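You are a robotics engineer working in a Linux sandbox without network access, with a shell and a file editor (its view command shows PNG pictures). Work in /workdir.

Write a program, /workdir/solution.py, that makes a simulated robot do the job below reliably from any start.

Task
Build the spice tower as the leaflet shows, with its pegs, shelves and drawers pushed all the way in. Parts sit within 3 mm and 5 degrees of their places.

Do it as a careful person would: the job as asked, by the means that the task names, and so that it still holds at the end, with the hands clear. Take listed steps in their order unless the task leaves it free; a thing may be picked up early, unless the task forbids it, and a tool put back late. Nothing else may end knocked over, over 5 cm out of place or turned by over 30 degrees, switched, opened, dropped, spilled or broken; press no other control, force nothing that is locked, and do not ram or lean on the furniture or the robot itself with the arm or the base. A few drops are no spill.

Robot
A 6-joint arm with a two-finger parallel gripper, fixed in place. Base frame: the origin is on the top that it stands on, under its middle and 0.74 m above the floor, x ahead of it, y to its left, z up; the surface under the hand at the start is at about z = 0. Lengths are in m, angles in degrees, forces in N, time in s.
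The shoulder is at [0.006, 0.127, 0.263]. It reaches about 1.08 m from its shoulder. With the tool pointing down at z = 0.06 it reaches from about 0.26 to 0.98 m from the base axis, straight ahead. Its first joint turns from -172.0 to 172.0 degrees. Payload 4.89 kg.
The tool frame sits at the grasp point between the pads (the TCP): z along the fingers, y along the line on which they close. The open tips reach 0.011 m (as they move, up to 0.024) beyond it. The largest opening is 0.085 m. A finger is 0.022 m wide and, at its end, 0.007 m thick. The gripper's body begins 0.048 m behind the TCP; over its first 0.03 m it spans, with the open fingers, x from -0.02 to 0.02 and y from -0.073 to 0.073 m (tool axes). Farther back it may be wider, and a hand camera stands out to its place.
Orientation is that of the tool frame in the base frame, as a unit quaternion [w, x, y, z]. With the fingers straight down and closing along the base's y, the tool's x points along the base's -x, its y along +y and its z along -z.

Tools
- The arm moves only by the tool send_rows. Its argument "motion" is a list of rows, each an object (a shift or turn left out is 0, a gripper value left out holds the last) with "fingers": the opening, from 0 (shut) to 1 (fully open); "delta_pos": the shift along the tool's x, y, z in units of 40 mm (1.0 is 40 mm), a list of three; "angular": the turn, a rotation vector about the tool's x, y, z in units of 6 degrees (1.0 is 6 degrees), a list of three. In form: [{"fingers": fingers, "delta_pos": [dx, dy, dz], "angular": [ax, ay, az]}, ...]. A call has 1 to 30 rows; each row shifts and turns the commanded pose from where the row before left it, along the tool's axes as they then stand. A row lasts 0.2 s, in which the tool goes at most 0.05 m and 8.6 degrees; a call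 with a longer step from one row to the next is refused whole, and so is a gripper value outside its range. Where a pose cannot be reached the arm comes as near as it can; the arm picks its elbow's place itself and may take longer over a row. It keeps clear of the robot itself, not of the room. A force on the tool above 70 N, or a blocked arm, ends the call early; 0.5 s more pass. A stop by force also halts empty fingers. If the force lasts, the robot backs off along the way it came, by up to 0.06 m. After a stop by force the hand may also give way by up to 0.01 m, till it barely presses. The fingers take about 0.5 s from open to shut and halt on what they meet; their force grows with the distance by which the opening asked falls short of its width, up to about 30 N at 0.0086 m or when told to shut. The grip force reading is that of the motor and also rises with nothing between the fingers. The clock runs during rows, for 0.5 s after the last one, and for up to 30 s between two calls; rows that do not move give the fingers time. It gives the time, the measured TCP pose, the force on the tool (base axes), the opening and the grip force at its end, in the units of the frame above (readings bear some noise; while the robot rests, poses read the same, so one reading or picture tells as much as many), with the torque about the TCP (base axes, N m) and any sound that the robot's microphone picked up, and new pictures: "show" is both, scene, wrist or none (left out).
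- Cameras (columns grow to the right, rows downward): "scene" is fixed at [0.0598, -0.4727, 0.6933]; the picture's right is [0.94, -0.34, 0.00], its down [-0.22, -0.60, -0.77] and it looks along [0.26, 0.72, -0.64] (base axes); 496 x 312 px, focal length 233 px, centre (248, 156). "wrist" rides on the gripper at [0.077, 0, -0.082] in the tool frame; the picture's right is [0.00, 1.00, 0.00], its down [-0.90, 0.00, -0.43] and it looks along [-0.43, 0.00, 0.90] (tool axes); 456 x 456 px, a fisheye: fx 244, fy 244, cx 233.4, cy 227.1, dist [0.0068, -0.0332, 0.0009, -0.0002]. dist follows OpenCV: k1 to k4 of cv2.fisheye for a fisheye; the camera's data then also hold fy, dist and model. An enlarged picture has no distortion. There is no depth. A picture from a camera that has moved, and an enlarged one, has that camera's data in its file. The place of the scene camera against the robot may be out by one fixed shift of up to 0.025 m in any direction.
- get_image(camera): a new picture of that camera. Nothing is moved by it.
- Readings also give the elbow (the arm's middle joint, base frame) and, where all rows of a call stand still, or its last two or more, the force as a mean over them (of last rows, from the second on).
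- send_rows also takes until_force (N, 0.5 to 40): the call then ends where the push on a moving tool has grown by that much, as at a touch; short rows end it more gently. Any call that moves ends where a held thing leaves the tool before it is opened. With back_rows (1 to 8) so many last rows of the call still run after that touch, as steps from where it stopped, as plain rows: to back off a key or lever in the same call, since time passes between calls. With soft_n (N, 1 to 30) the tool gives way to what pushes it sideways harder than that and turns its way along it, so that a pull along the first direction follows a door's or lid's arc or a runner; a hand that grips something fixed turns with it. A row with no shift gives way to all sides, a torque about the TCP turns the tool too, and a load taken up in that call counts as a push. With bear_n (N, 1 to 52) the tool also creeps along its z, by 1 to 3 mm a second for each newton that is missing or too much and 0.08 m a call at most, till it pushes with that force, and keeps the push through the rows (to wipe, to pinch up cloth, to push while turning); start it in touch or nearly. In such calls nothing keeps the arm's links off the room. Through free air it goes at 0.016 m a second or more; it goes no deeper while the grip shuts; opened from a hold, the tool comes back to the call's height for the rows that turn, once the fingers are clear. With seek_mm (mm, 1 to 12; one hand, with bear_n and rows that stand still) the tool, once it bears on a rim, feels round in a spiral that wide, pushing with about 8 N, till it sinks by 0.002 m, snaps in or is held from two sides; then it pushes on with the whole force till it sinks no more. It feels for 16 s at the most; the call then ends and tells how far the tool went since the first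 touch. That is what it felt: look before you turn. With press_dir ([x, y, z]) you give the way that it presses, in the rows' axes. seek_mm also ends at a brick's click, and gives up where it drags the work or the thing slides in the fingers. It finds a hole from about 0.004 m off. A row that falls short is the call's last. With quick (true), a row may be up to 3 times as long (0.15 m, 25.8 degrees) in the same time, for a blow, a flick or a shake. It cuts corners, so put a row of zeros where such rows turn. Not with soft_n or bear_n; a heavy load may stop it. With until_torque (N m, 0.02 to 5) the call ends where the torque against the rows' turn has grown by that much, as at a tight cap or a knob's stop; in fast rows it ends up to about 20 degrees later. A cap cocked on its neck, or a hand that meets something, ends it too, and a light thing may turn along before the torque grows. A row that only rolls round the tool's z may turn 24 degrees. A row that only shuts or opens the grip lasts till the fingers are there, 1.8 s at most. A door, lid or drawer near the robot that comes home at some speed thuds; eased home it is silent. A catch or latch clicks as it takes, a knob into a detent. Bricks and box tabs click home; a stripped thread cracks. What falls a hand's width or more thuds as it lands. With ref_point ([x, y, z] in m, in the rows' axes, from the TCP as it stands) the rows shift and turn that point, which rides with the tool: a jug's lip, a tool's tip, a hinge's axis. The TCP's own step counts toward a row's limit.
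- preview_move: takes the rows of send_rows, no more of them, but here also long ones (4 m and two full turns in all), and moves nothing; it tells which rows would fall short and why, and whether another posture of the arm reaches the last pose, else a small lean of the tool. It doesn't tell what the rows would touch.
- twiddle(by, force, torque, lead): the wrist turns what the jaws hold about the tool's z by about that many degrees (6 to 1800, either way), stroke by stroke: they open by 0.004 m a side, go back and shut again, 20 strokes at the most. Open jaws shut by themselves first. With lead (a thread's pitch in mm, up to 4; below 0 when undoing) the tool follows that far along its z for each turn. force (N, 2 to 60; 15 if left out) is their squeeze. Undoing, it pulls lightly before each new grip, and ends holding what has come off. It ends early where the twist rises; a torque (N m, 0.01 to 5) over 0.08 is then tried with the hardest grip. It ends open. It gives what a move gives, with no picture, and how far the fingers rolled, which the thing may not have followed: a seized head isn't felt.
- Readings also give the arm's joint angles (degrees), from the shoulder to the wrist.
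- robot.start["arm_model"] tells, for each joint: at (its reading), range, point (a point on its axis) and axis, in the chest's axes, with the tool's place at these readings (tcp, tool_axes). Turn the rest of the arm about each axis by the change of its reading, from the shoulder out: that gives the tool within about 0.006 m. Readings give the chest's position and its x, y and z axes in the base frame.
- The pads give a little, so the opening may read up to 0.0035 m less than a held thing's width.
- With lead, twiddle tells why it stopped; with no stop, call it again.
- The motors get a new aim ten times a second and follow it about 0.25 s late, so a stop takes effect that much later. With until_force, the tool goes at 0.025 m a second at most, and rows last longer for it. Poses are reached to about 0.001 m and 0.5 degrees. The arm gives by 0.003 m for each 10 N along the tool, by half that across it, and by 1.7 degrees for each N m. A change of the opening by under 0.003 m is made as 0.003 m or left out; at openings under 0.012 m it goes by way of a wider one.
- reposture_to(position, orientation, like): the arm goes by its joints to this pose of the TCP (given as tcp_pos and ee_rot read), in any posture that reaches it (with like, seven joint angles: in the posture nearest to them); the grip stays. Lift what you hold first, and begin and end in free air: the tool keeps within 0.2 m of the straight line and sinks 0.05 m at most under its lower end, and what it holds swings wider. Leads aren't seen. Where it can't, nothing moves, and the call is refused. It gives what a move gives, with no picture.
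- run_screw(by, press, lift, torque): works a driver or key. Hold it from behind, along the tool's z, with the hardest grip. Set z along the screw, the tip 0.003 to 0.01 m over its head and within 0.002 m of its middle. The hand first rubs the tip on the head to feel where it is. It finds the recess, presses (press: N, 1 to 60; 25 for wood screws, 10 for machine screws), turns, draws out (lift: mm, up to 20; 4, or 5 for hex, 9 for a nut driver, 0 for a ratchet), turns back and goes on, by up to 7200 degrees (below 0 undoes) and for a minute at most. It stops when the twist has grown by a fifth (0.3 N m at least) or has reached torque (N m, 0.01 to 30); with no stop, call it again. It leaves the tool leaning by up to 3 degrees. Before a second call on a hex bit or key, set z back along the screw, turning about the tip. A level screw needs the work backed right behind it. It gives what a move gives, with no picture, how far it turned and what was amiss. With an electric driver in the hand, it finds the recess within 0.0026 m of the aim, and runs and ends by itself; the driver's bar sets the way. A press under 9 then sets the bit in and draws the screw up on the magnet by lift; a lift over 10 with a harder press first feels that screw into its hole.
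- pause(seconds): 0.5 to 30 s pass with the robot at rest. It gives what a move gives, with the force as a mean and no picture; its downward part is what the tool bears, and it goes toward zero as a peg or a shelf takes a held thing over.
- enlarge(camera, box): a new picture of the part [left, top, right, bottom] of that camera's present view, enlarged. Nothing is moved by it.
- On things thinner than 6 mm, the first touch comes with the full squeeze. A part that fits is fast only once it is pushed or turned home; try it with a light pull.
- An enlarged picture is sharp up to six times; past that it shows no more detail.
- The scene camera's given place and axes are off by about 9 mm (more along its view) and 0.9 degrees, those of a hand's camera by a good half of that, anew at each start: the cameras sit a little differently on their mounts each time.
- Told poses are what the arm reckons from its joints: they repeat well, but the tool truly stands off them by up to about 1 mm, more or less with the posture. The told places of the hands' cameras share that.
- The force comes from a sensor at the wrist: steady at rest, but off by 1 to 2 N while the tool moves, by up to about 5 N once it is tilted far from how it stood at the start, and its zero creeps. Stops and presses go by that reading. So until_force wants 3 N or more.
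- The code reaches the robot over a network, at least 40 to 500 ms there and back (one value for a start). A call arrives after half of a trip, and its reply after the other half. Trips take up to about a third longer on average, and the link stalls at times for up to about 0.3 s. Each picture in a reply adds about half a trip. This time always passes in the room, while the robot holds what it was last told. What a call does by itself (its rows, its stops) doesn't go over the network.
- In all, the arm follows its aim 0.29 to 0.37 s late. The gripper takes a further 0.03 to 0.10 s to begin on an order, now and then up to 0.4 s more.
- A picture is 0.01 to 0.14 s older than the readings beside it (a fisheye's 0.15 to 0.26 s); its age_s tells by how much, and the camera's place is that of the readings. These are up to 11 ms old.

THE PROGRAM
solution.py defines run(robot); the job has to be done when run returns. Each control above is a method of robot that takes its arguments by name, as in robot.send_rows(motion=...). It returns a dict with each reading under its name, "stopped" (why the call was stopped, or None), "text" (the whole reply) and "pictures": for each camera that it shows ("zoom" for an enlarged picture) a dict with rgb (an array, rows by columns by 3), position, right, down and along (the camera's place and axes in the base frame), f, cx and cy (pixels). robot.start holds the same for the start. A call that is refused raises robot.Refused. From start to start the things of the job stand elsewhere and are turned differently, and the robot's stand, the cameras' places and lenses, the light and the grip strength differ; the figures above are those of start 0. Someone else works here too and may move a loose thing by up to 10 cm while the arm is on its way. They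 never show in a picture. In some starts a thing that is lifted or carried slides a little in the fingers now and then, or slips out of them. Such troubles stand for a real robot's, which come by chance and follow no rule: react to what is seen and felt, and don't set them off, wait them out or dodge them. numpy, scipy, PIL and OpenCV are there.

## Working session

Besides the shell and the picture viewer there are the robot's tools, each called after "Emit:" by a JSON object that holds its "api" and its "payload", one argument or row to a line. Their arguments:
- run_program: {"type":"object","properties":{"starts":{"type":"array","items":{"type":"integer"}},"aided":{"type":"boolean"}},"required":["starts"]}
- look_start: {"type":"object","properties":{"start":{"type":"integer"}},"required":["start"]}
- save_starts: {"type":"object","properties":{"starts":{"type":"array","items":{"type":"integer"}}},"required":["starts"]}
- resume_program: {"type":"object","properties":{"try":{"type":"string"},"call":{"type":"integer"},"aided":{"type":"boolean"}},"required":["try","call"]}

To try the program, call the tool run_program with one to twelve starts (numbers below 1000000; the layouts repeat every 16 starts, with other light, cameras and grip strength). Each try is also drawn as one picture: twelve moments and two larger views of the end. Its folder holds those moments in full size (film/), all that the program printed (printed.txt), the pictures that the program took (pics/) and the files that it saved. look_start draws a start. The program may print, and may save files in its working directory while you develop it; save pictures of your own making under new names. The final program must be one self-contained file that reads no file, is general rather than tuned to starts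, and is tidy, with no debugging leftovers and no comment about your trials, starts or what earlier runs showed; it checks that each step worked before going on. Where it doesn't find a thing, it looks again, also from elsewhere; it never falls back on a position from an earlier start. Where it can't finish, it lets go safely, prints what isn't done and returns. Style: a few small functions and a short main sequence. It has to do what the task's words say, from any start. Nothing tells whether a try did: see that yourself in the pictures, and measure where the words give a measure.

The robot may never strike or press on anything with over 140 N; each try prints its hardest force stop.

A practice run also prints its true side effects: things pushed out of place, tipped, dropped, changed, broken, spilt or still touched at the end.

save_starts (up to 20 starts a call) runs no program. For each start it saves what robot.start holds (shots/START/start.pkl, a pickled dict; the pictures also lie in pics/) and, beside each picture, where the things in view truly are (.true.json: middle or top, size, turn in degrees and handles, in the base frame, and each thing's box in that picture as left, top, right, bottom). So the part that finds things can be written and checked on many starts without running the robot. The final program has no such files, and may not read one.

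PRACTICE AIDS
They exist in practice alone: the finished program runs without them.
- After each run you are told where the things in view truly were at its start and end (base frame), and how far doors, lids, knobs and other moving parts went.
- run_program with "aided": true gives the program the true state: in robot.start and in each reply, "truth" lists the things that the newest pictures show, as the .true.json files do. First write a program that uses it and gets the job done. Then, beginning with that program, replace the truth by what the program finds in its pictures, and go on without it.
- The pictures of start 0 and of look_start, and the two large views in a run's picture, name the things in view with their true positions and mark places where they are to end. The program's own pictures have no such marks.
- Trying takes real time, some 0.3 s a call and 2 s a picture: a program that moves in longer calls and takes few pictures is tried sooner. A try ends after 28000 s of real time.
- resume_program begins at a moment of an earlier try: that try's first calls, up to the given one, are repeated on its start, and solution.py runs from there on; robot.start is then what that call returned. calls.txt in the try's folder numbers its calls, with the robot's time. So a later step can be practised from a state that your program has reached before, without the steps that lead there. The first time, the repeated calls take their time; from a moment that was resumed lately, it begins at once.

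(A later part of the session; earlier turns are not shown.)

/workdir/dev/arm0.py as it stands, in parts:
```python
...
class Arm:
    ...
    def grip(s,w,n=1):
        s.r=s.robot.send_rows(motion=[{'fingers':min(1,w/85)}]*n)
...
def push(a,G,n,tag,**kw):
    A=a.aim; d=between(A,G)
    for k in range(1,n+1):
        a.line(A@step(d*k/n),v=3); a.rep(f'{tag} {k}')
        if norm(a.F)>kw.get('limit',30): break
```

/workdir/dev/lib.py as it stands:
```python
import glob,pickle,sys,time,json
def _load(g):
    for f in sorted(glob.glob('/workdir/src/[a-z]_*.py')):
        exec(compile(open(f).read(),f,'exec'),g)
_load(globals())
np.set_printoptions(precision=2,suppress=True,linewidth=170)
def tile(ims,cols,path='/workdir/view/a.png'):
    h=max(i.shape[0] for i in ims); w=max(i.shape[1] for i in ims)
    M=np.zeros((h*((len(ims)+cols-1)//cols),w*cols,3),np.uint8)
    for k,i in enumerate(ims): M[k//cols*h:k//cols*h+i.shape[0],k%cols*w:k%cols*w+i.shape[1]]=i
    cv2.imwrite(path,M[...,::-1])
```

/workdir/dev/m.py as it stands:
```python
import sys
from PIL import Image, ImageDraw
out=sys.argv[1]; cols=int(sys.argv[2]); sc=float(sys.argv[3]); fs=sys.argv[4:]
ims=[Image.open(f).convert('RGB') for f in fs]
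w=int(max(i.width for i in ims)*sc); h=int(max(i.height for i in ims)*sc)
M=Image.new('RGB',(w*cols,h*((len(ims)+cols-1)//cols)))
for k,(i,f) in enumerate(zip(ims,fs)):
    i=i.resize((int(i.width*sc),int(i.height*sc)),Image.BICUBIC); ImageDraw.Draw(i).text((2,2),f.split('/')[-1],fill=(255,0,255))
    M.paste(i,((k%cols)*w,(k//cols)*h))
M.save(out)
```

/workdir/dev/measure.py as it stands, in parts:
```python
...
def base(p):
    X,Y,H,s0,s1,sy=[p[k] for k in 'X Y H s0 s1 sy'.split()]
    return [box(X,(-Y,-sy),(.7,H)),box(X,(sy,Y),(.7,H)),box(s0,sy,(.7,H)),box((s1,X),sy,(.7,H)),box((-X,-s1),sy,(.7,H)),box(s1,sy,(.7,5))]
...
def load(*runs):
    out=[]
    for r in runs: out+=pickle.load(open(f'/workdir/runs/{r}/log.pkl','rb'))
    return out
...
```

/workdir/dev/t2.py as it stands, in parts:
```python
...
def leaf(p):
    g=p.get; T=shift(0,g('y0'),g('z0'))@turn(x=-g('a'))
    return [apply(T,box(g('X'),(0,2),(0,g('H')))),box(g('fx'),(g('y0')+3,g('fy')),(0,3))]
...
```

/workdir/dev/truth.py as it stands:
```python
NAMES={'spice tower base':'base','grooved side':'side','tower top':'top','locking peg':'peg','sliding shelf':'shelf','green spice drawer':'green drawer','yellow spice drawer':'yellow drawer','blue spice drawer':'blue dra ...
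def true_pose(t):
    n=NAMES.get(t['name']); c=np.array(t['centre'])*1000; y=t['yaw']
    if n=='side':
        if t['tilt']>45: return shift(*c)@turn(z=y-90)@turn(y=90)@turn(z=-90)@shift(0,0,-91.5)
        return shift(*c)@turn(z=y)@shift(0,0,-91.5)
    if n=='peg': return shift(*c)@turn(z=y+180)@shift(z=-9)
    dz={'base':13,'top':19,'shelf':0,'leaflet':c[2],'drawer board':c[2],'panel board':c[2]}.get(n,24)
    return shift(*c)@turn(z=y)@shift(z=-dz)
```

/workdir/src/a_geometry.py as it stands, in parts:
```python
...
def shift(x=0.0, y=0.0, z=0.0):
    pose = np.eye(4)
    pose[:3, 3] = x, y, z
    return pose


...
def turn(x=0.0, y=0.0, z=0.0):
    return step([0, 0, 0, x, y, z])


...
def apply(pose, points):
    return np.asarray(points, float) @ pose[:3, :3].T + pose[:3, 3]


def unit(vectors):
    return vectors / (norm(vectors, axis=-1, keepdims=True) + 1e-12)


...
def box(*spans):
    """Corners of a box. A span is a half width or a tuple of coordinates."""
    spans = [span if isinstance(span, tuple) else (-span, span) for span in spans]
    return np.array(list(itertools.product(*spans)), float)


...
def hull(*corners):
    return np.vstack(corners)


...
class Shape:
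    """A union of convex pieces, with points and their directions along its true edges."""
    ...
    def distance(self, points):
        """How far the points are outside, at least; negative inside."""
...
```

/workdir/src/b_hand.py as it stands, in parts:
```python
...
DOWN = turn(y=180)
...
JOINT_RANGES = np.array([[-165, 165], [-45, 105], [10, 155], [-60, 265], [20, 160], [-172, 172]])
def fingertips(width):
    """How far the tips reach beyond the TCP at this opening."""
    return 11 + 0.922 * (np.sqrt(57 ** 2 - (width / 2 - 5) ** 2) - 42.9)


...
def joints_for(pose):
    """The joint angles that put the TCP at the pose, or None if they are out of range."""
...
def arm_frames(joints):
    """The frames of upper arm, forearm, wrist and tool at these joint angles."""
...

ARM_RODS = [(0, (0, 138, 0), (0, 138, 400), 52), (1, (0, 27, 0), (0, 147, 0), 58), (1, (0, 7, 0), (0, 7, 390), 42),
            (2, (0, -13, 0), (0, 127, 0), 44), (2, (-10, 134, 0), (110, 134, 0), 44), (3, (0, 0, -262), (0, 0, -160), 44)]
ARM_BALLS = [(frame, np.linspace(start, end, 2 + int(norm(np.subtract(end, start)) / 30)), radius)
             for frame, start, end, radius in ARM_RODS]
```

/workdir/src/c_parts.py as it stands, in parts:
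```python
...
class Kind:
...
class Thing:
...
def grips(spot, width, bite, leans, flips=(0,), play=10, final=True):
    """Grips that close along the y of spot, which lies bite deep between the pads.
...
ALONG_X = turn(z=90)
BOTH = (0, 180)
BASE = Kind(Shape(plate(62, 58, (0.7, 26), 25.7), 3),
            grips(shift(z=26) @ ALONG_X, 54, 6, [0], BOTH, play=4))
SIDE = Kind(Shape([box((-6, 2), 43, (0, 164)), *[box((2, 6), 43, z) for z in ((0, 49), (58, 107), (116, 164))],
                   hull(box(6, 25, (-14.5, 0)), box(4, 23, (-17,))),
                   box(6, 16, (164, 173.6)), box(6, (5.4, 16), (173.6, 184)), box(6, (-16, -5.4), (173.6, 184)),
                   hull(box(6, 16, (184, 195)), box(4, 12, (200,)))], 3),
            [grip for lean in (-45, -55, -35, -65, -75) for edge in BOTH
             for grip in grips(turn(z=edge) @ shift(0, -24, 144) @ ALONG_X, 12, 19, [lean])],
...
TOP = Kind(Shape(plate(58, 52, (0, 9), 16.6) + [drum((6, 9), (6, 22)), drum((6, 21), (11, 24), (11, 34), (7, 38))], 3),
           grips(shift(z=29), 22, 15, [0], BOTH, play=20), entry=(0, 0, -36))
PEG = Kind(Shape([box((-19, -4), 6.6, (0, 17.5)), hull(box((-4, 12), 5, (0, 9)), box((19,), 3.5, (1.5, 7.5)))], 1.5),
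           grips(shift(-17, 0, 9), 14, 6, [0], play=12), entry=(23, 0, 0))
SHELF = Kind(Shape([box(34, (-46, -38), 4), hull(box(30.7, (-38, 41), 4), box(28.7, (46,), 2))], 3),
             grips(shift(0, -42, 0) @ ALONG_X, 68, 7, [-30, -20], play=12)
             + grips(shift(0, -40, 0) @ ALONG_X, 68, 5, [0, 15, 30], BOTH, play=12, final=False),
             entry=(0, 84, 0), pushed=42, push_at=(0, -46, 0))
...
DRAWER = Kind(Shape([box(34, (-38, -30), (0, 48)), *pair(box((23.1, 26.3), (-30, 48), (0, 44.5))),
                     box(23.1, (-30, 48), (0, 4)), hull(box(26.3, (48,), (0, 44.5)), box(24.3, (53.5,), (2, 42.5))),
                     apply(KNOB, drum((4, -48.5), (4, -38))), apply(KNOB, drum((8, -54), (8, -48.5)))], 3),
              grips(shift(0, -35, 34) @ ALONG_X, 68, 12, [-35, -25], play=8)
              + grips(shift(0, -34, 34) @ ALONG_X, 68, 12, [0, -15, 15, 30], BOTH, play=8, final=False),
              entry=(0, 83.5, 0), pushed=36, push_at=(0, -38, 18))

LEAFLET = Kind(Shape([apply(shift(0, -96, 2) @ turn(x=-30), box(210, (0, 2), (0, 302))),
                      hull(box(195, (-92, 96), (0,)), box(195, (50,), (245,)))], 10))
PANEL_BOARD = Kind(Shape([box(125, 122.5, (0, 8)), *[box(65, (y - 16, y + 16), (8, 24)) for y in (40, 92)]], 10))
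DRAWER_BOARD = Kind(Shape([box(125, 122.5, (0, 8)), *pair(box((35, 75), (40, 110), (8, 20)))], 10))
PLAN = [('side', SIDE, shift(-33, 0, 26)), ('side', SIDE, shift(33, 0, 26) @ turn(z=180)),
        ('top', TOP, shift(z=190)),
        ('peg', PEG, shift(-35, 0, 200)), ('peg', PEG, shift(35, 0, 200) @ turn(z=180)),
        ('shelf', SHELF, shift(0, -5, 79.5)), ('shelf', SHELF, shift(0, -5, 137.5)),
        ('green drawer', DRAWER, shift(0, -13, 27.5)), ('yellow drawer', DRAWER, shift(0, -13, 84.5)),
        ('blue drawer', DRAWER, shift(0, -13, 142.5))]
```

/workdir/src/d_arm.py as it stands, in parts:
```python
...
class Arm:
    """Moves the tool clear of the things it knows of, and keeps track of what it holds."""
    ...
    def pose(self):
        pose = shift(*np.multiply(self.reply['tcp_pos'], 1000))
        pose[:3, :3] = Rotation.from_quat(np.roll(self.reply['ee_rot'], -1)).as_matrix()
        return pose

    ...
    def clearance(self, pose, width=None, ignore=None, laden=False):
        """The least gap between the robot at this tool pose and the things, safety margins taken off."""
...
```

```bash
cd /workdir/dev
cat >> lib.py <<'E'
exec(open('/workdir/dev/truth.py').read())
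KINDS={'base':BASE,'side':SIDE,'top':TOP,'peg':PEG,'shelf':SHELF,'leaflet':LEAFLET,'panel board':PANEL_BOARD,'drawer board':DRAWER_BOARD}
def survey_dir(l): return f'/workdir/runs/010_start{l}' if l<4 else f'/workdir/runs/011_start{l+16}'
def layout(l): return [Thing(n,KINDS.get(n,DRAWER),p) for n,p in pickle.load(open(survey_dir(l)+'/things.pkl','rb'))]
def survey_log(l): return pickle.load(open(survey_dir(l)+'/log.pkl','rb'))
class Fake:
    def __init__(s,l): s.start=pickle.load(open(f'/workdir/shots/{l}/start.pkl','rb'))
E
cat > t4.py <<'E'
from lib import *
for l in (5,8,11,12):
    arm=Arm(Fake(l)); arm.things=layout(l); leaf=[t for t in arm.things if t.name=='leaflet'][0]
    print('layout',l,'start',joints_for(arm.pose))
    for e in survey_log(l):
        t=[t for t in e['truth'] if 'leaflet' in t['name']]
        q=joints_for(e['T']); fr=arm_frames(q)
        d=[round((leaf.kind.shape.distance(apply(inv(leaf.pose)@fr[k],c))-r).min()) for k,c,r in ARM_BALLS]
        if 'dist' in e['pic'] or e['tag']=='base': print('  ',e['tag'],q.round(),d,(t[0]['centre'][:2],t[0]['yaw']) if t else None)
E
python3 t4.py
```

```text
layout 5 start [-13.88  34.75  88.49 123.24  90.   -13.88]
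   high [  3.  10.  78.  88.  90. -12.] [181, 377, 387, 391, 440, 367] None
   high [-30.  10.  79.  89.  90. -15.] [153, 368, 378, 383, 383, 302] ([0.404, -0.126], 2.0)
   high [-62.  12.  76.  88.  90. -17.] [87, 359, 378, 426, 416, 460] None
   high [-93.  16.  70.  87.  90. -18.] [15, 349, 386, 539, 541, 595] None
   mid drawer board [-44.  38.  68. 101.  92. -24.] [97, 274, 265, 321, 311, 331] ([0.402, -0.132], 3.0)
   mid yellow drawer [ -42.   61.   27.   89.   95. -102.] [56, 147, 207, 371, 361, 392] None
   mid base [-55.   6. 116. 123.  96. -95.] [104, 374, 232, 206, 195, 240] ([0.402, -0.132], 3.0)
   base [-73.  10. 131. 142.  71. -88.] [63, 361, 192, 182, 172, 221] ([0.402, -0.132], 3.0)
   base [ -53.   18.  127.  148.   95. -118.] [104, 346, 176, 115, 104, 149] ([0.402, -0.132], 3.0)
   base [-48.  21. 112. 124. 107. 118.] [111, 338, 215, 171, 162, 192] ([0.402, -0.132], 3.0)
   base [-45.  10. 126. 143. 108.  69.] [123, 366, 162, 96, 90, 144] ([0.402, -0.132], 3.0)
layout 8 start [-25.17  12.19  94.91 107.09  90.   -25.06]
   high [  3.  10.  78.  88.  90. -12.] [189, 380, 390, 407, 466, 406] None
   high [-30.  10.  78.  89.  90. -15.] [160, 369, 379, 384, 384, 303] ([0.379, -0.171], -6.0)
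   high [-62.  12.  76.  88.  90. -17.] [102, 359, 376, 395, 392, 413] None
   high [-93.  17.  70.  87.  90. -18.] [32, 349, 380, 536, 527, 581] None
   mid panel board [-97.   7. 114. 118.  94. -57.] [26, 364, 277, 332, 326, 373] ([0.379, -0.172], -6.0)
   mid drawer board [-48.  35.  75. 107.  95. -68.] [111, 292, 259, 264, 254, 277] ([0.379, -0.172], -6.0)
   mid yellow drawer [-44.  60.  29.  88.  95. -84.] [69, 155, 186, 316, 306, 328] None
   mid base [-68.  16. 104. 120.  96. -88.] [88, 351, 269, 288, 278, 324] ([0.379, -0.172], -6.0)
   base [-61.  25. 108. 132. 109.  93.] [95, 326, 233, 210, 200, 251] ([0.379, -0.172], -6.0)
   base [-75.  30. 104. 129.  87.  28.] [60, 310, 266, 291, 281, 317] ([0.379, -0.172], -6.0)
   base [-83.  17. 123. 148.  72. -68.] [55, 347, 224, 227, 217, 279] ([0.379, -0.172], -6.0)
   base [ -78.   30.   89.  101.   82. -156.] [53, 310, 289, 394, 386, 392] ([0.379, -0.172], -6.0)
layout 11 start [-56.48  15.95  97.91 113.95  90.06 -56.48]
   high [  3.  10.  78.  88.  90. -12.] [172, 375, 386, 391, 439, 369] None
   high [-30.  10.  79.  89.  90. -15.] [146, 366, 378, 384, 384, 303] ([0.383, -0.125], 2.0)
   high [-62.  12.  76.  88.  90. -17.] [85, 358, 376, 428, 417, 462] None
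   high [-93.  17.  70.  86.  90. -18.] [14, 348, 379, 543, 545, 598] None
   mid drawer board [-44.  34.  74. 104.  93. -24.] [101, 292, 269, 303, 293, 314] ([0.38, -0.132], 4.0)
   mid yellow drawer [-43.  63.  22.  80.  92. -23.] [49, 136, 212, 392, 382, 401] None
   mid base [-67.  15. 103. 114.  93. -27.] [73, 352, 276, 326, 316, 355] ([0.38, -0.132], 4.0)
   base [-57.  21. 116. 140. 109.  80.] [91, 337, 225, 197, 187, 248] ([0.38, -0.132], 4.0)
   base [-71.  28. 107. 130.  89.  17.] [53, 317, 263, 294, 284, 322] ([0.38, -0.132], 4.0)
   base [-81.  16. 124. 142.  71. -82.] [42, 351, 228, 243, 233, 292] ([0.38, -0.132], 4.0)
   base [ -72.   28.   91.  101.   85. -165.] [49, 315, 293, 398, 391, 397] ([0.38, -0.132], 4.0)
layout 12 start [ 12.85  14.73  86.9  101.63  90.    12.85]
   high [  3.  10.  78.  88.  90. -12.] [163, 371, 382, 394, 444, 378] None
   high [-30.  10.  78.  88.  90. -15.] [119, 364, 377, 384, 384, 302] ([0.391, -0.125], -5.0)
   high [-62.  13.  75.  88.  90. -17.] [61, 356, 376, 427, 417, 455] None
   high [-93.  17.  70.  87.  90. -17.] [-7, 349, 382, 575, 566, 620] None
   mid drawer board [-47.  33.  77. 104.  91.  -7.] [77, 298, 278, 299, 289, 302] ([0.382, -0.143], 0.0)
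   mid yellow drawer [-42.  60.  28.  82.  90.  -1.] [46, 155, 214, 338, 328, 334] None
   mid base [-67.   5. 115. 115.  91.  -7.] [52, 369, 262, 268, 258, 290] ([0.382, -0.143], 0.0)
   base [ -77.   16.  117.  118.   78. -142.] [28, 350, 263, 286, 277, 289] ([0.382, -0.143], 0.0)
   base [-73.  11. 138. 153.  86. 133.] [37, 358, 190, 150, 139, 192] ([0.382, -0.143], 0.0)
   base [-54.  16. 122. 133. 109. 102.] [76, 351, 216, 159, 149, 190] ([0.382, -0.143], 0.0)
   base [-68.  -3. 146. 162.  89.  -2.] [50, 382, 138, 93, 82, 163] ([0.382, -0.143], 0.0)
```

```bash
cd /workdir/dev && cat > t5.py <<'E'
from lib import *
top=apply(shift(0,-96,2)@turn(x=-30),[[-210,0,302],[-210,0,200]])
for l,after,k in ((5,(402,-132,3),3),(8,(379,-172,-6),3),(8,(379,-172,-6),4),(11,(380,-132,4),3),(12,(382,-143,0),3)):
    leaf=[t for t in layout(l) if t.name=='leaflet'][0]; e=survey_log(l)[k]
    q=joints_for(e['T']); fr=arm_frames(q)
    print(l,q[:2].round(),'before',apply(leaf.pose,top)[0],apply(inv(fr[0])@leaf.pose,top)[0],'after',apply(inv(fr[0])@shift(*after[:2])@turn(z=after[2]),top)[0])
for l in range(16):
    T=layout(l); leaf=[t for t in T if t.name=='leaflet'][0]; tp=[t for t in T if t.name=='top'][0]
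    q=joints_for(shift(*tp.pose[:2,3],40)@turn(z=-90)@DOWN); fr=arm_frames(q)
    c=apply(shift(0,-96,2)@turn(x=-30),[[-210,0,302],[210,0,302]])
    print(l,'top pick q',q[:3].round(),'corners in upper frame',apply(inv(fr[0])@leaf.pose,c).round().tolist())
s=pickle.load(open('/workdir/shots/5/start.pkl','rb'))
E
python3 t5.py; cd ..; python3 dev/m.py view/a.png 2 1.0 runs/011_start28/film/0[2-5]*.png
```

```text
5 [-93.  16.] before [192.21 -78.36 263.54] [ 68.84 135.81  20.87] after [ 78.27 133.48  23.65]
8 [-93.  17.] before [175.9  -94.35 263.54] [ 84.65 120.45  25.71] after [ 85.6  120.5   25.99]
8 [-97.   7.] before [175.9  -94.35 263.54] [ 79.27 126.25  10.55] after [ 80.25 126.37  10.67]
11 [-93.  17.] before [171.21 -77.36 263.54] [ 68.86 114.7   21.32] after [ 82.86 110.85  25.53]
12 [-93.  17.] before [186.59 -51.91 263.54] [ 43.83 128.89  13.65] after [ 79.04 116.01  24.17]
0 top pick q [-51.  29. 126.] corners in upper frame [[83.0, 245.0, 46.0], [-9.0, 652.0, -4.0]]Traceback (most recent call last):
  File "/workdir/dev/t5.py", line 9, in <module>
    q=joints_for(shift(*tp.pose[:2,3],40)@turn(z=-90)@DOWN); fr=arm_frames(q)
                                                                ~~~~~~~~~~^^^
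  File "/workdir/src/b_hand.py", line 51, in arm_frames
    upper = shift(*SHOULDER) @ turn(z=joints[0]) @ turn(y=joints[1])
                                      ~~~~~~^^^
TypeError: 'NoneType' object is not subscriptable
```

View /workdir/view/a.png

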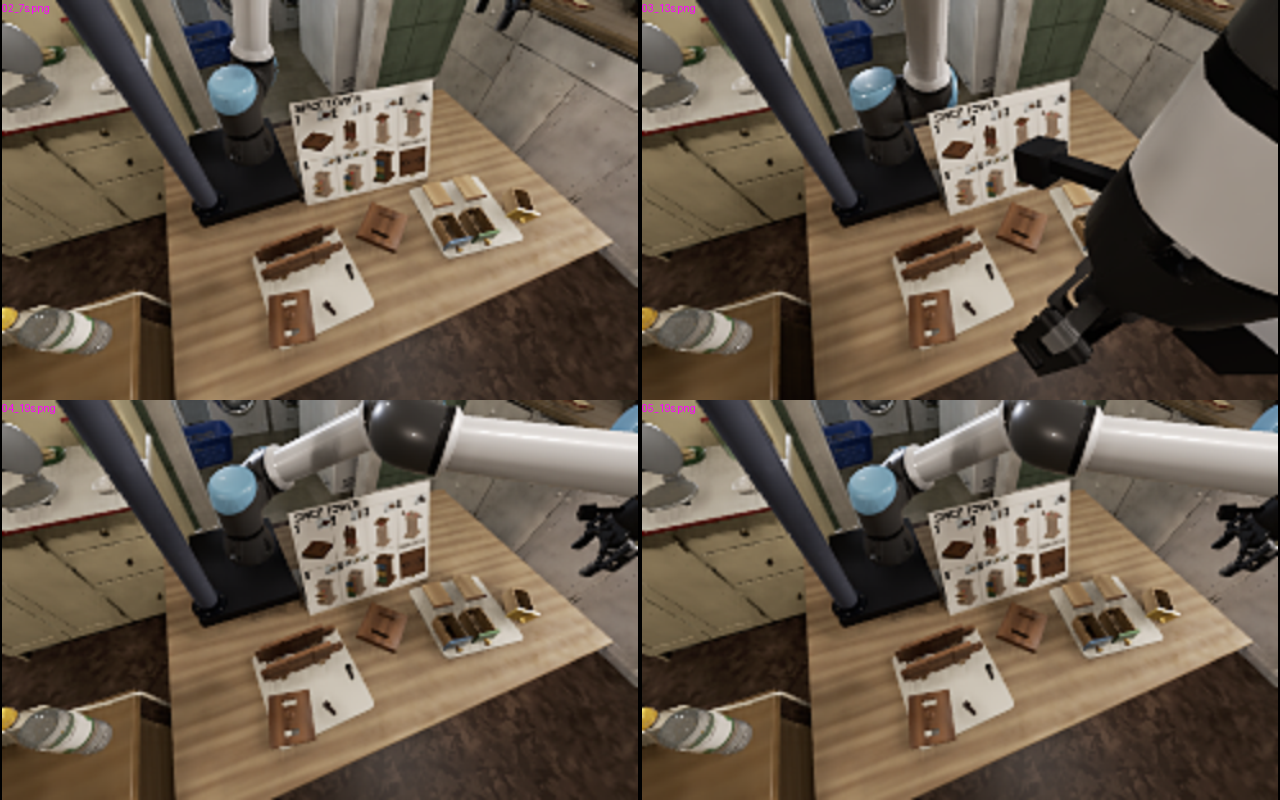

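```bash
cd /workdir
python3 - <<'E'
s=open('/workdir/src/b_hand.py').read()
a=s.index("ARM_RODS")
s=s[:a]+'''ARM_RODS = [(0, (0, 90, 0), (0, 160, 0), 78), (0, (0, 138, 0), (0, 138, 400), 55),
            (1, (0, 27, 0), (0, 147, 0), 62), (1, (0, 7, 0), (0, 7, 390), 45), (2, (0, -13, 0), (0, 127, 0), 46),
            (2, (-10, 134, 0), (110, 134, 0), 46), (3, (0, 0, -262), (0, 0, -160), 44)]
ARM_BALLS = [(frame, np.linspace(start, end, 2 + int(norm(np.subtract(end, start)) / 30)), radius)
             for frame, start, end, radius in ARM_RODS]


'''
open('/workdir/src/b_hand.py','w').write(s)
s=open('/workdir/src/c_parts.py').read()
a=s.index("LEAFLET = "); b=s.index("PANEL_BOARD")
s=s[:a]+'''SHEET = shift(0, -96, 2) @ turn(x=-30)
LEAFLET = Kind(Shape([apply(SHEET, box(210, (0, 2), (0, 302))), hull(box(195, (-92, 96), (0,)), box(195, (50,), (245,)))], 10),
               grips(SHEET @ shift(0, 1, 290), 2, 15, [0, -20, 20], BOTH, play=34))
'''+s[b:]
open('/workdir/src/c_parts.py','w').write(s)
E
cat > src/g_plan.py <<'E'
# ---------------------------------------------------------------- choosing grips and places

def room(arm, thing, stations):
    """The least clearance over tool poses and openings; it gives up at the first that has none."""
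    gap = np.inf
    for pose, width in stations:
        gap = min(gap, arm.clearance(pose, width, ignore=thing))
        if gap <= 0:
            break
    return gap


def room_to_take(arm, thing, pose, grip):
    """The clearance for taking the thing up, or laying it down, at this pose."""
    tool = pose @ grip.pose
    return room(arm, thing, [(tool, grip.width), (shift(z=25) @ tool, grip.width)]
                + [(tool @ shift(z=-back), grip.opening) for back in (0, 30, 60)])


def short_of(kind, place, left):
    """The pose of a part that has so far left to go to its place."""
    return place @ shift(*-left * unit(np.array(kind.entry, float)))


def room_to_fit(arm, thing, place, grip):
    """The clearance for putting the thing into its place, and how much is then left to push."""
    kind, length = thing.kind, norm(thing.kind.entry)
    for left in np.linspace(0.4, 1, 4) * kind.pushed if kind.pushed else [0]:
        tool = short_of(kind, place, left) @ grip.pose
        gap = room(arm, thing, [(tool @ shift(z=-back), grip.opening) for back in (0, 30, 60)]
                   + [(short_of(kind, place, far) @ grip.pose, grip.width) for far in (left, length, length + 40)])
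        if gap > 0:
            break
    return gap, left


def pushing_poses(kind, place):
    """Tool poses whose fingertips' leading corners touch the front of the part in its place."""
    for lean, flip in ((-38, 0), (-50, 0), (-62, 180)):
        corner = shift(11 if flip == 0 else -11, 0, -fingertips(PUSH_OPENING))
        yield place @ shift(*kind.push_at) @ ALONG_X @ turn(y=lean) @ turn(z=flip) @ DOWN @ corner


def room_to_push(arm, thing, tool, place):
    return room(arm, thing, [(shift(*-back * place[:3, 1]) @ tool, PUSH_OPENING) for back in (4, 70)])


PUSH_OPENING = 26


E
cat > dev/t6.py <<'E'
from lib import *
def dry(arm,site,verbose=False):
    things=list(arm.things); saved=[t.pose for t in things]; base=[t for t in things if t.name=='base'][0]
    out=[]; done=[]
    g=max(min(room_to_take(arm,base,base.pose,k),room_to_take(arm,base,site,k)) for k in BASE.grips); out.append(f'base {g:.0f}')
    base.pose=site
    for name,kind,place in PLAN:
        t=[t for t in things if t.name==name and t not in done][0]; done.append(t); res=None
        fit=[(i,room_to_fit(arm,t,site@place,k)) for i,k in enumerate(kind.grips) if k.final]
        take=[room_to_take(arm,t,t.pose,k) for k in kind.grips]
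        both=[(i,round(f[1])) for i,f in fit if f[0]>0 and take[i]>0]
        s=f"{name[:5]}:"+(f"{both[0][0]}/{both[0][1]}" if both else f"[fit{sum(f[0]>0 for i,f in fit)} take{sum(x>0 for x in take)}]")
        if kind.pushed: s+=' p'+''.join(str(int(room_to_push(arm,t,p,site@place)>0)) for p in pushing_poses(kind,site@place))
        out.append(s); t.pose=site@place
    for t,p in zip(things,saved): t.pose=p
    return ' '.join(out)
for l in map(int,sys.argv[1:]):
    arm=Arm(Fake(l)); arm.things=layout(l); g={t.name:t for t in arm.things}
    a,b=g['panel board'].pose[:3,3],g['drawer board'].pose[:3,3]; yaw=np.degrees(np.arctan2(*(b-a)[1::-1]))
    if l in (5,8,11,12,14): 
        print('leaf',[round(room_to_take(arm,g['leaflet'],p,k)) if np.isfinite(room_to_take(arm,g['leaflet'],p,k)) else None for p in (g['leaflet'].pose,g['leaflet'].pose@shift(130)) for k in LEAFLET.grips])
        g['leaflet'].pose=g['leaflet'].pose@shift(130)
    for d in (-90,90):
        print(l,d,dry(arm,shift(*(a+b)/2)@turn(z=yaw)@shift(0,-20)@turn(z=d)))
E
cd dev; time python3 t6.py 0 1 2 3 4 5 6 7 8 9 10 11 12 13 14 15
```

```text
0 -90 base 19 side:0/0 side:[fit7 take2] top:0/0 peg:[fit1 take0] peg:0/0 shelf:1/25 p111 shelf:1/17 p111 green:[fit2 take6] p111 yello:1/14 p111 blue :1/14 p111
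0 90 base 19 side:0/0 side:2/0 top:0/0 peg:[fit1 take0] peg:0/0 shelf:1/25 p110 shelf:1/17 p110 green:[fit0 take6] p000 yello:1/14 p110 blue :1/14 p110
1 -90 base 19 side:2/0 side:6/0 top:[fit2 take0] peg:0/0 peg:[fit1 take0] shelf:1/25 p100 shelf:1/17 p100 green:0/14 p100 yello:1/14 p100 blue :1/14 p100
1 90 base 19 side:2/0 side:0/0 top:[fit2 take0] peg:0/0 peg:[fit1 take0] shelf:1/25 p111 shelf:1/17 p111 green:[fit0 take10] p000 yello:0/14 p111 blue :0/14 p111
2 -90 base 19 side:0/0 side:[fit7 take2] top:0/0 peg:[fit1 take0] peg:0/0 shelf:[fit2 take4] p111 shelf:1/17 p111 green:[fit2 take4] p111 yello:[fit2 take0] p111 blue :1/14 p111
2 90 base 19 side:0/0 side:0/0 top:0/0 peg:[fit1 take0] peg:0/0 shelf:[fit2 take4] p100 shelf:1/17 p100 green:[fit0 take4] p000 yello:[fit2 take0] p100 blue :1/14 p100
3 -90 base 19 side:0/0 side:[fit7 take2] top:0/0 peg:[fit1 take0] peg:0/0 shelf:[fit2 take2] p111 shelf:1/17 p111 green:[fit2 take6] p111 yello:[fit2 take0] p111 blue :1/14 p111
3 90 base 19 side:0/0 side:0/0 top:0/0 peg:[fit1 take0] peg:0/0 shelf:[fit2 take2] p110 shelf:1/17 p110 green:[fit0 take6] p000 yello:[fit2 take0] p110 blue :1/14 p110
4 -90 base 19 side:0/0 side:6/0 top:0/0 peg:0/0 peg:0/0 shelf:1/25 p111 shelf:1/17 p111 green:[fit2 take4] p111 yello:[fit2 take2] p111 blue :1/14 p111
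4 90 base 19 side:0/0 side:0/0 top:0/0 peg:0/0 peg:0/0 shelf:1/25 p110 shelf:1/17 p110 green:[fit1 take4] p000 yello:[fit2 take2] p110 blue :1/14 p110
leaf [50, 50, 50, 50, 50, None, 50, 50, 50, 50, 50, None]
5 -90 base 19 side:0/0 side:2/0 top:0/0 peg:0/0 peg:[fit1 take0] shelf:1/25 p111 shelf:1/17 p111 green:1/22 p111 yello:[fit2 take6] p111 blue :0/14 p111
5 90 base 19 side:0/0 side:0/0 top:0/0 peg:0/0 peg:[fit1 take0] shelf:1/25 p111 shelf:1/17 p111 green:[fit0 take7] p000 yello:[fit2 take6] p111 blue :0/14 p111
6 -90 base 19 side:6/0 side:[fit7 take2] top:0/0 peg:[fit1 take0] peg:0/0 shelf:1/25 p111 shelf:1/17 p111 green:[fit2 take4] p111 yello:0/14 p111 blue :[fit2 take4] p111
6 90 base 19 side:[fit7 take2] side:0/0 top:0/0 peg:[fit1 take0] peg:0/0 shelf:1/25 p110 shelf:1/17 p110 green:[fit2 take4] p000 yello:0/14 p110 blue :[fit2 take4] p110
7 -90 base 19 side:0/0 side:[fit6 take2] top:[fit2 take0] peg:0/0 peg:0/0 shelf:[fit1 take0] p000 shelf:1/17 p000 green:[fit1 take6] p000 yello:[fit1 take0] p000 blue :1/14 p000
7 90 base 19 side:0/0 side:0/0 top:[fit2 take0] peg:0/0 peg:0/0 shelf:[fit2 take0] p110 shelf:1/17 p110 green:[fit0 take6] p000 yello:[fit2 take0] p110 blue :1/14 p110
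leaf [50, 50, 50, 50, 50, None, 50, 50, 50, 50, 50, None]
8 -90 base 19 side:0/0 side:6/0 top:0/0 peg:0/0 peg:[fit1 take0] shelf:1/25 p111 shelf:1/17 p111 green:1/22 p111 yello:[fit2 take6] p111 blue :0/14 p111
8 90 base 19 side:0/0 side:0/0 top:0/0 peg:0/0 peg:[fit1 take0] shelf:1/25 p111 shelf:1/17 p111 green:[fit0 take7] p000 yello:[fit2 take6] p111 blue :0/14 p111
9 -90 base 19 side:[fit8 take2] side:8/0 top:0/0 peg:[fit1 take0] peg:0/0 shelf:1/25 p100 shelf:1/17 p100 green:0/14 p100 yello:[fit2 take8] p100 blue :0/14 p100
9 90 base 19 side:6/0 side:0/0 top:0/0 peg:[fit1 take0] peg:0/0 shelf:1/25 p111 shelf:1/17 p111 green:[fit0 take10] p000 yello:[fit2 take8] p111 blue :0/14 p111
10 -90 base 19 side:[fit8 take2] side:6/0 top:0/0 peg:[fit1 take0] peg:[fit1 take0] shelf:1/25 p100 shelf:1/17 p100 green:0/14 p100 yello:0/14 p100 blue :0/14 p100
10 90 base 19 side:6/0 side:0/0 top:0/0 peg:[fit1 take0] peg:[fit1 take0] shelf:1/25 p111 shelf:1/17 p111 green:[fit0 take10] p000 yello:0/14 p111 blue :0/14 p111
leaf [50, 50, None, None, 50, None, 50, 50, 50, 50, 50, None]
11 -90 base 19 side:0/0 side:2/0 top:[fit2 take0] peg:0/0 peg:0/0 shelf:[fit1 take2] p000 shelf:1/17 p000 green:[fit0 take8] p000 yello:[fit0 take6] p000 blue :[fit0 take6] p000
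11 90 base 19 side:0/0 side:0/0 top:[fit2 take0] peg:0/0 peg:0/0 shelf:[fit2 take2] p111 shelf:1/17 p111 green:[fit0 take8] p000 yello:[fit2 take6] p111 blue :0/14 p111
leaf [-3, -3, None, None, -4, None, -3, -3, -3, -3, -3, None]
12 -90 base -8 side:[fit5 take0] side:[fit5 take0] top:[fit0 take0] peg:[fit0 take0] peg:[fit0 take0] shelf:[fit0 take2] p000 shelf:[fit0 take7] p000 green:[fit0 take7] p000 yello:[fit0 take9] p000 blue :[fit0 take4] p000
12 90 base -8 side:[fit5 take0] side:[fit5 take0] top:[fit0 take0] peg:[fit0 take0] peg:[fit0 take0] shelf:[fit2 take2] p111 shelf:1/17 p111 green:[fit0 take7] p000 yello:1/14 p111 blue :[fit2 take4] p111
13 -90 base 19 side:0/0 side:6/0 top:[fit2 take0] peg:0/0 peg:0/0 shelf:[fit1 take2] p000 shelf:1/17 p000 green:[fit0 take6] p000 yello:[fit0 take6] p000 blue :[fit0 take6] p000
13 90 base 19 side:0/0 side:0/0 top:[fit2 take0] peg:0/0 peg:0/0 shelf:[fit2 take2] p110 shelf:1/17 p111 green:[fit0 take6] p000 yello:[fit2 take6] p111 blue :0/14 p111
leaf [50, 50, 50, 50, 50, None, 50, 50, 50, 50, 50, None]
14 -90 base 19 side:0/0 side:6/0 top:0/0 peg:[fit1 take0] peg:0/0 shelf:[fit2 take2] p111 shelf:1/17 p111 green:1/22 p111 yello:[fit2 take4] p111 blue :0/14 p111
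14 90 base 19 side:0/0 side:0/0 top:0/0 peg:[fit1 take0] peg:0/0 shelf:[fit2 take2] p111 shelf:1/17 p111 green:[fit0 take7] p000 yello:[fit2 take4] p111 blue :0/14 p111
15 -90 base 19 side:0/0 side:6/0 top:0/0 peg:[fit1 take0] peg:0/0 shelf:1/25 p111 shelf:1/17 p111 green:[fit2 take4] p111 yello:[fit2 take4] p111 blue :[fit2 take4] p111
15 90 base 19 side:0/0 side:0/0 top:0/0 peg:[fit1 take0] peg:0/0 shelf:1/25 p110 shelf:1/17 p110 green:[fit0 take4] p000 yello:[fit2 take4] p110 blue :[fit2 take4] p110
real	0m24.552s
user	0m25.865s
sys	0m0.120s
```

```bash
cd /workdir && python3 - <<'E'
s=open('dev/lib.py').read()
s=s.replace("def layout(l): return [Thing(n,KINDS.get(n,DRAWER),p) for n,p in pickle.load(open(survey_dir(l)+'/things.pkl','rb'))]",
'''def layout(l):
    T=[Thing(n,KINDS.get(n,DRAWER),p) for n,p in pickle.load(open(survey_dir(l)+'/things.pkl','rb'))]
    T=[t for t in T if t.name!='leaflet']+[t for t in T if t.name=='leaflet'][:1]
    for t in T:
        if t.name=='peg' and t.pose[2,3]<-1: t.pose=shift(z=9)@t.pose@turn(x=90)@shift(z=-9)
    return T
def why(arm,pose,width,ignore=None):
    q=joints_for(pose)
    if q is None:
        R=JOINT_RANGES.copy(); JOINT_RANGES[:]=[-999,999]; q=joints_for(pose); JOINT_RANGES[:]=R
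        return f'ik{None if q is None else [(i+1,round(v)) for i,v in enumerate(q) if not R[i,0]<=v<=R[i,1]]}'
    T=arm.things; out=[]
    for t in [None]+T:
        if t is ignore and t: continue
        arm.things=[t] if t else []; g=arm.clearance(pose,width)
        if g<=0: out.append(f"{t.name if t else 'table'}{g:.0f}")
        if g<=0 and not t: break
    arm.things=T; return ','.join(out)
def why_take(arm,t,pose,k):
    tool=pose@k.pose
    for i,(p,w) in enumerate([(tool,k.width),(shift(z=25)@tool,k.width)]+[(tool@shift(z=-b),k.opening) for b in (0,30,60)]):
        r=why(arm,p,w,t)
        if r: return f'{i}:{r}'
    return 'ok' ''')
open('dev/lib.py','w').write(s)
E
cd dev; cat > t7.py <<'E'
from lib import *
for l,name in ((0,'peg'),(1,'peg'),(2,'peg'),(5,'peg'),(6,'peg'),(10,'peg'),(14,'peg'),(15,'peg'),(2,'side'),(9,'side'),(2,'yellow drawer'),(7,'yellow drawer'),(7,'shelf'),(4,'green drawer')):
    arm=Arm(Fake(l)); arm.things=layout(l); g={t.name:t for t in arm.things}
    if l in (5,8,11,12,14): g['leaflet'].pose=g['leaflet'].pose@shift(130)
    for t in arm.things:
        if t.name==name: print(l,name,[why_take(arm,t,t.pose,k) for k in t.kind.grips if name!='side' or (t.pose@k.pose)[2,3]>50])
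E
python3 t7.py
```

```text
0 peg ['0:table-64']
0 peg ['0:side-9']
1 peg ['ok']
1 peg ['ok']
2 peg ['0:side-6,side-1,panel board-2']
2 peg ['ok']
5 peg ['ok']
5 peg ['0:ik[(6, 175)]']
6 peg ['0:side-6']
6 peg ['ok']
10 peg ['ok']
10 peg ['ok']
14 peg ['0:panel board-2']
14 peg ['ok']
15 peg ['0:side-8,panel board-2']
15 peg ['ok']
2 side ['ok', '2:side-0', '2:side-0', 'ok', 'ok']
2 side ['ok', '2:side-0', '2:side-0', 'ok', 'ok']
9 side ['0:leaflet-15', '2:side-0', '0:leaflet-35', 'ok', 'ok']
9 side ['ok', '2:side-0', '2:side-0', 'ok', 'ok']
2 yellow drawer ['0:ik[(3, 0)]', '0:ik[(3, 0)]', '0:ik[(3, 0)]', '0:ik[(3, 0)]', '0:ik[(3, 0)]', '0:ik[(3, 0)]', '0:ik[(3, 0)]', '0:ik[(3, 0)]', '0:ik[(3, 9)]', '0:ik[(3, 9)]']
7 yellow drawer ['0:leaflet-34', '0:leaflet-30', '0:ik[(3, 0)]', '0:ik[(3, 0)]', '0:ik[(3, 6)]', '0:ik[(3, 6)]', '0:ik[(3, 0)]', '0:ik[(3, 0)]', '0:ik[(3, 0)]', '0:ik[(3, 0)]']
7 shelf ['0:green drawer-2,blue drawer-8', 'ok', 'ok', 'ok', 'ok', 'ok', '0:leaflet-12', '0:leaflet-12']
7 shelf ['0:green drawer-1,yellow drawer-2,leaflet-11', 'ok', 'ok', 'ok', 'ok', 'ok', '0:leaflet-5', '0:leaflet-5']
4 green drawer ['0:ik[(3, 0)]', '0:ik[(3, 0)]', 'ok', 'ok', '4:leaflet-1', '4:leaflet-1', 'ok', 'ok', 'ok', 'ok']
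```

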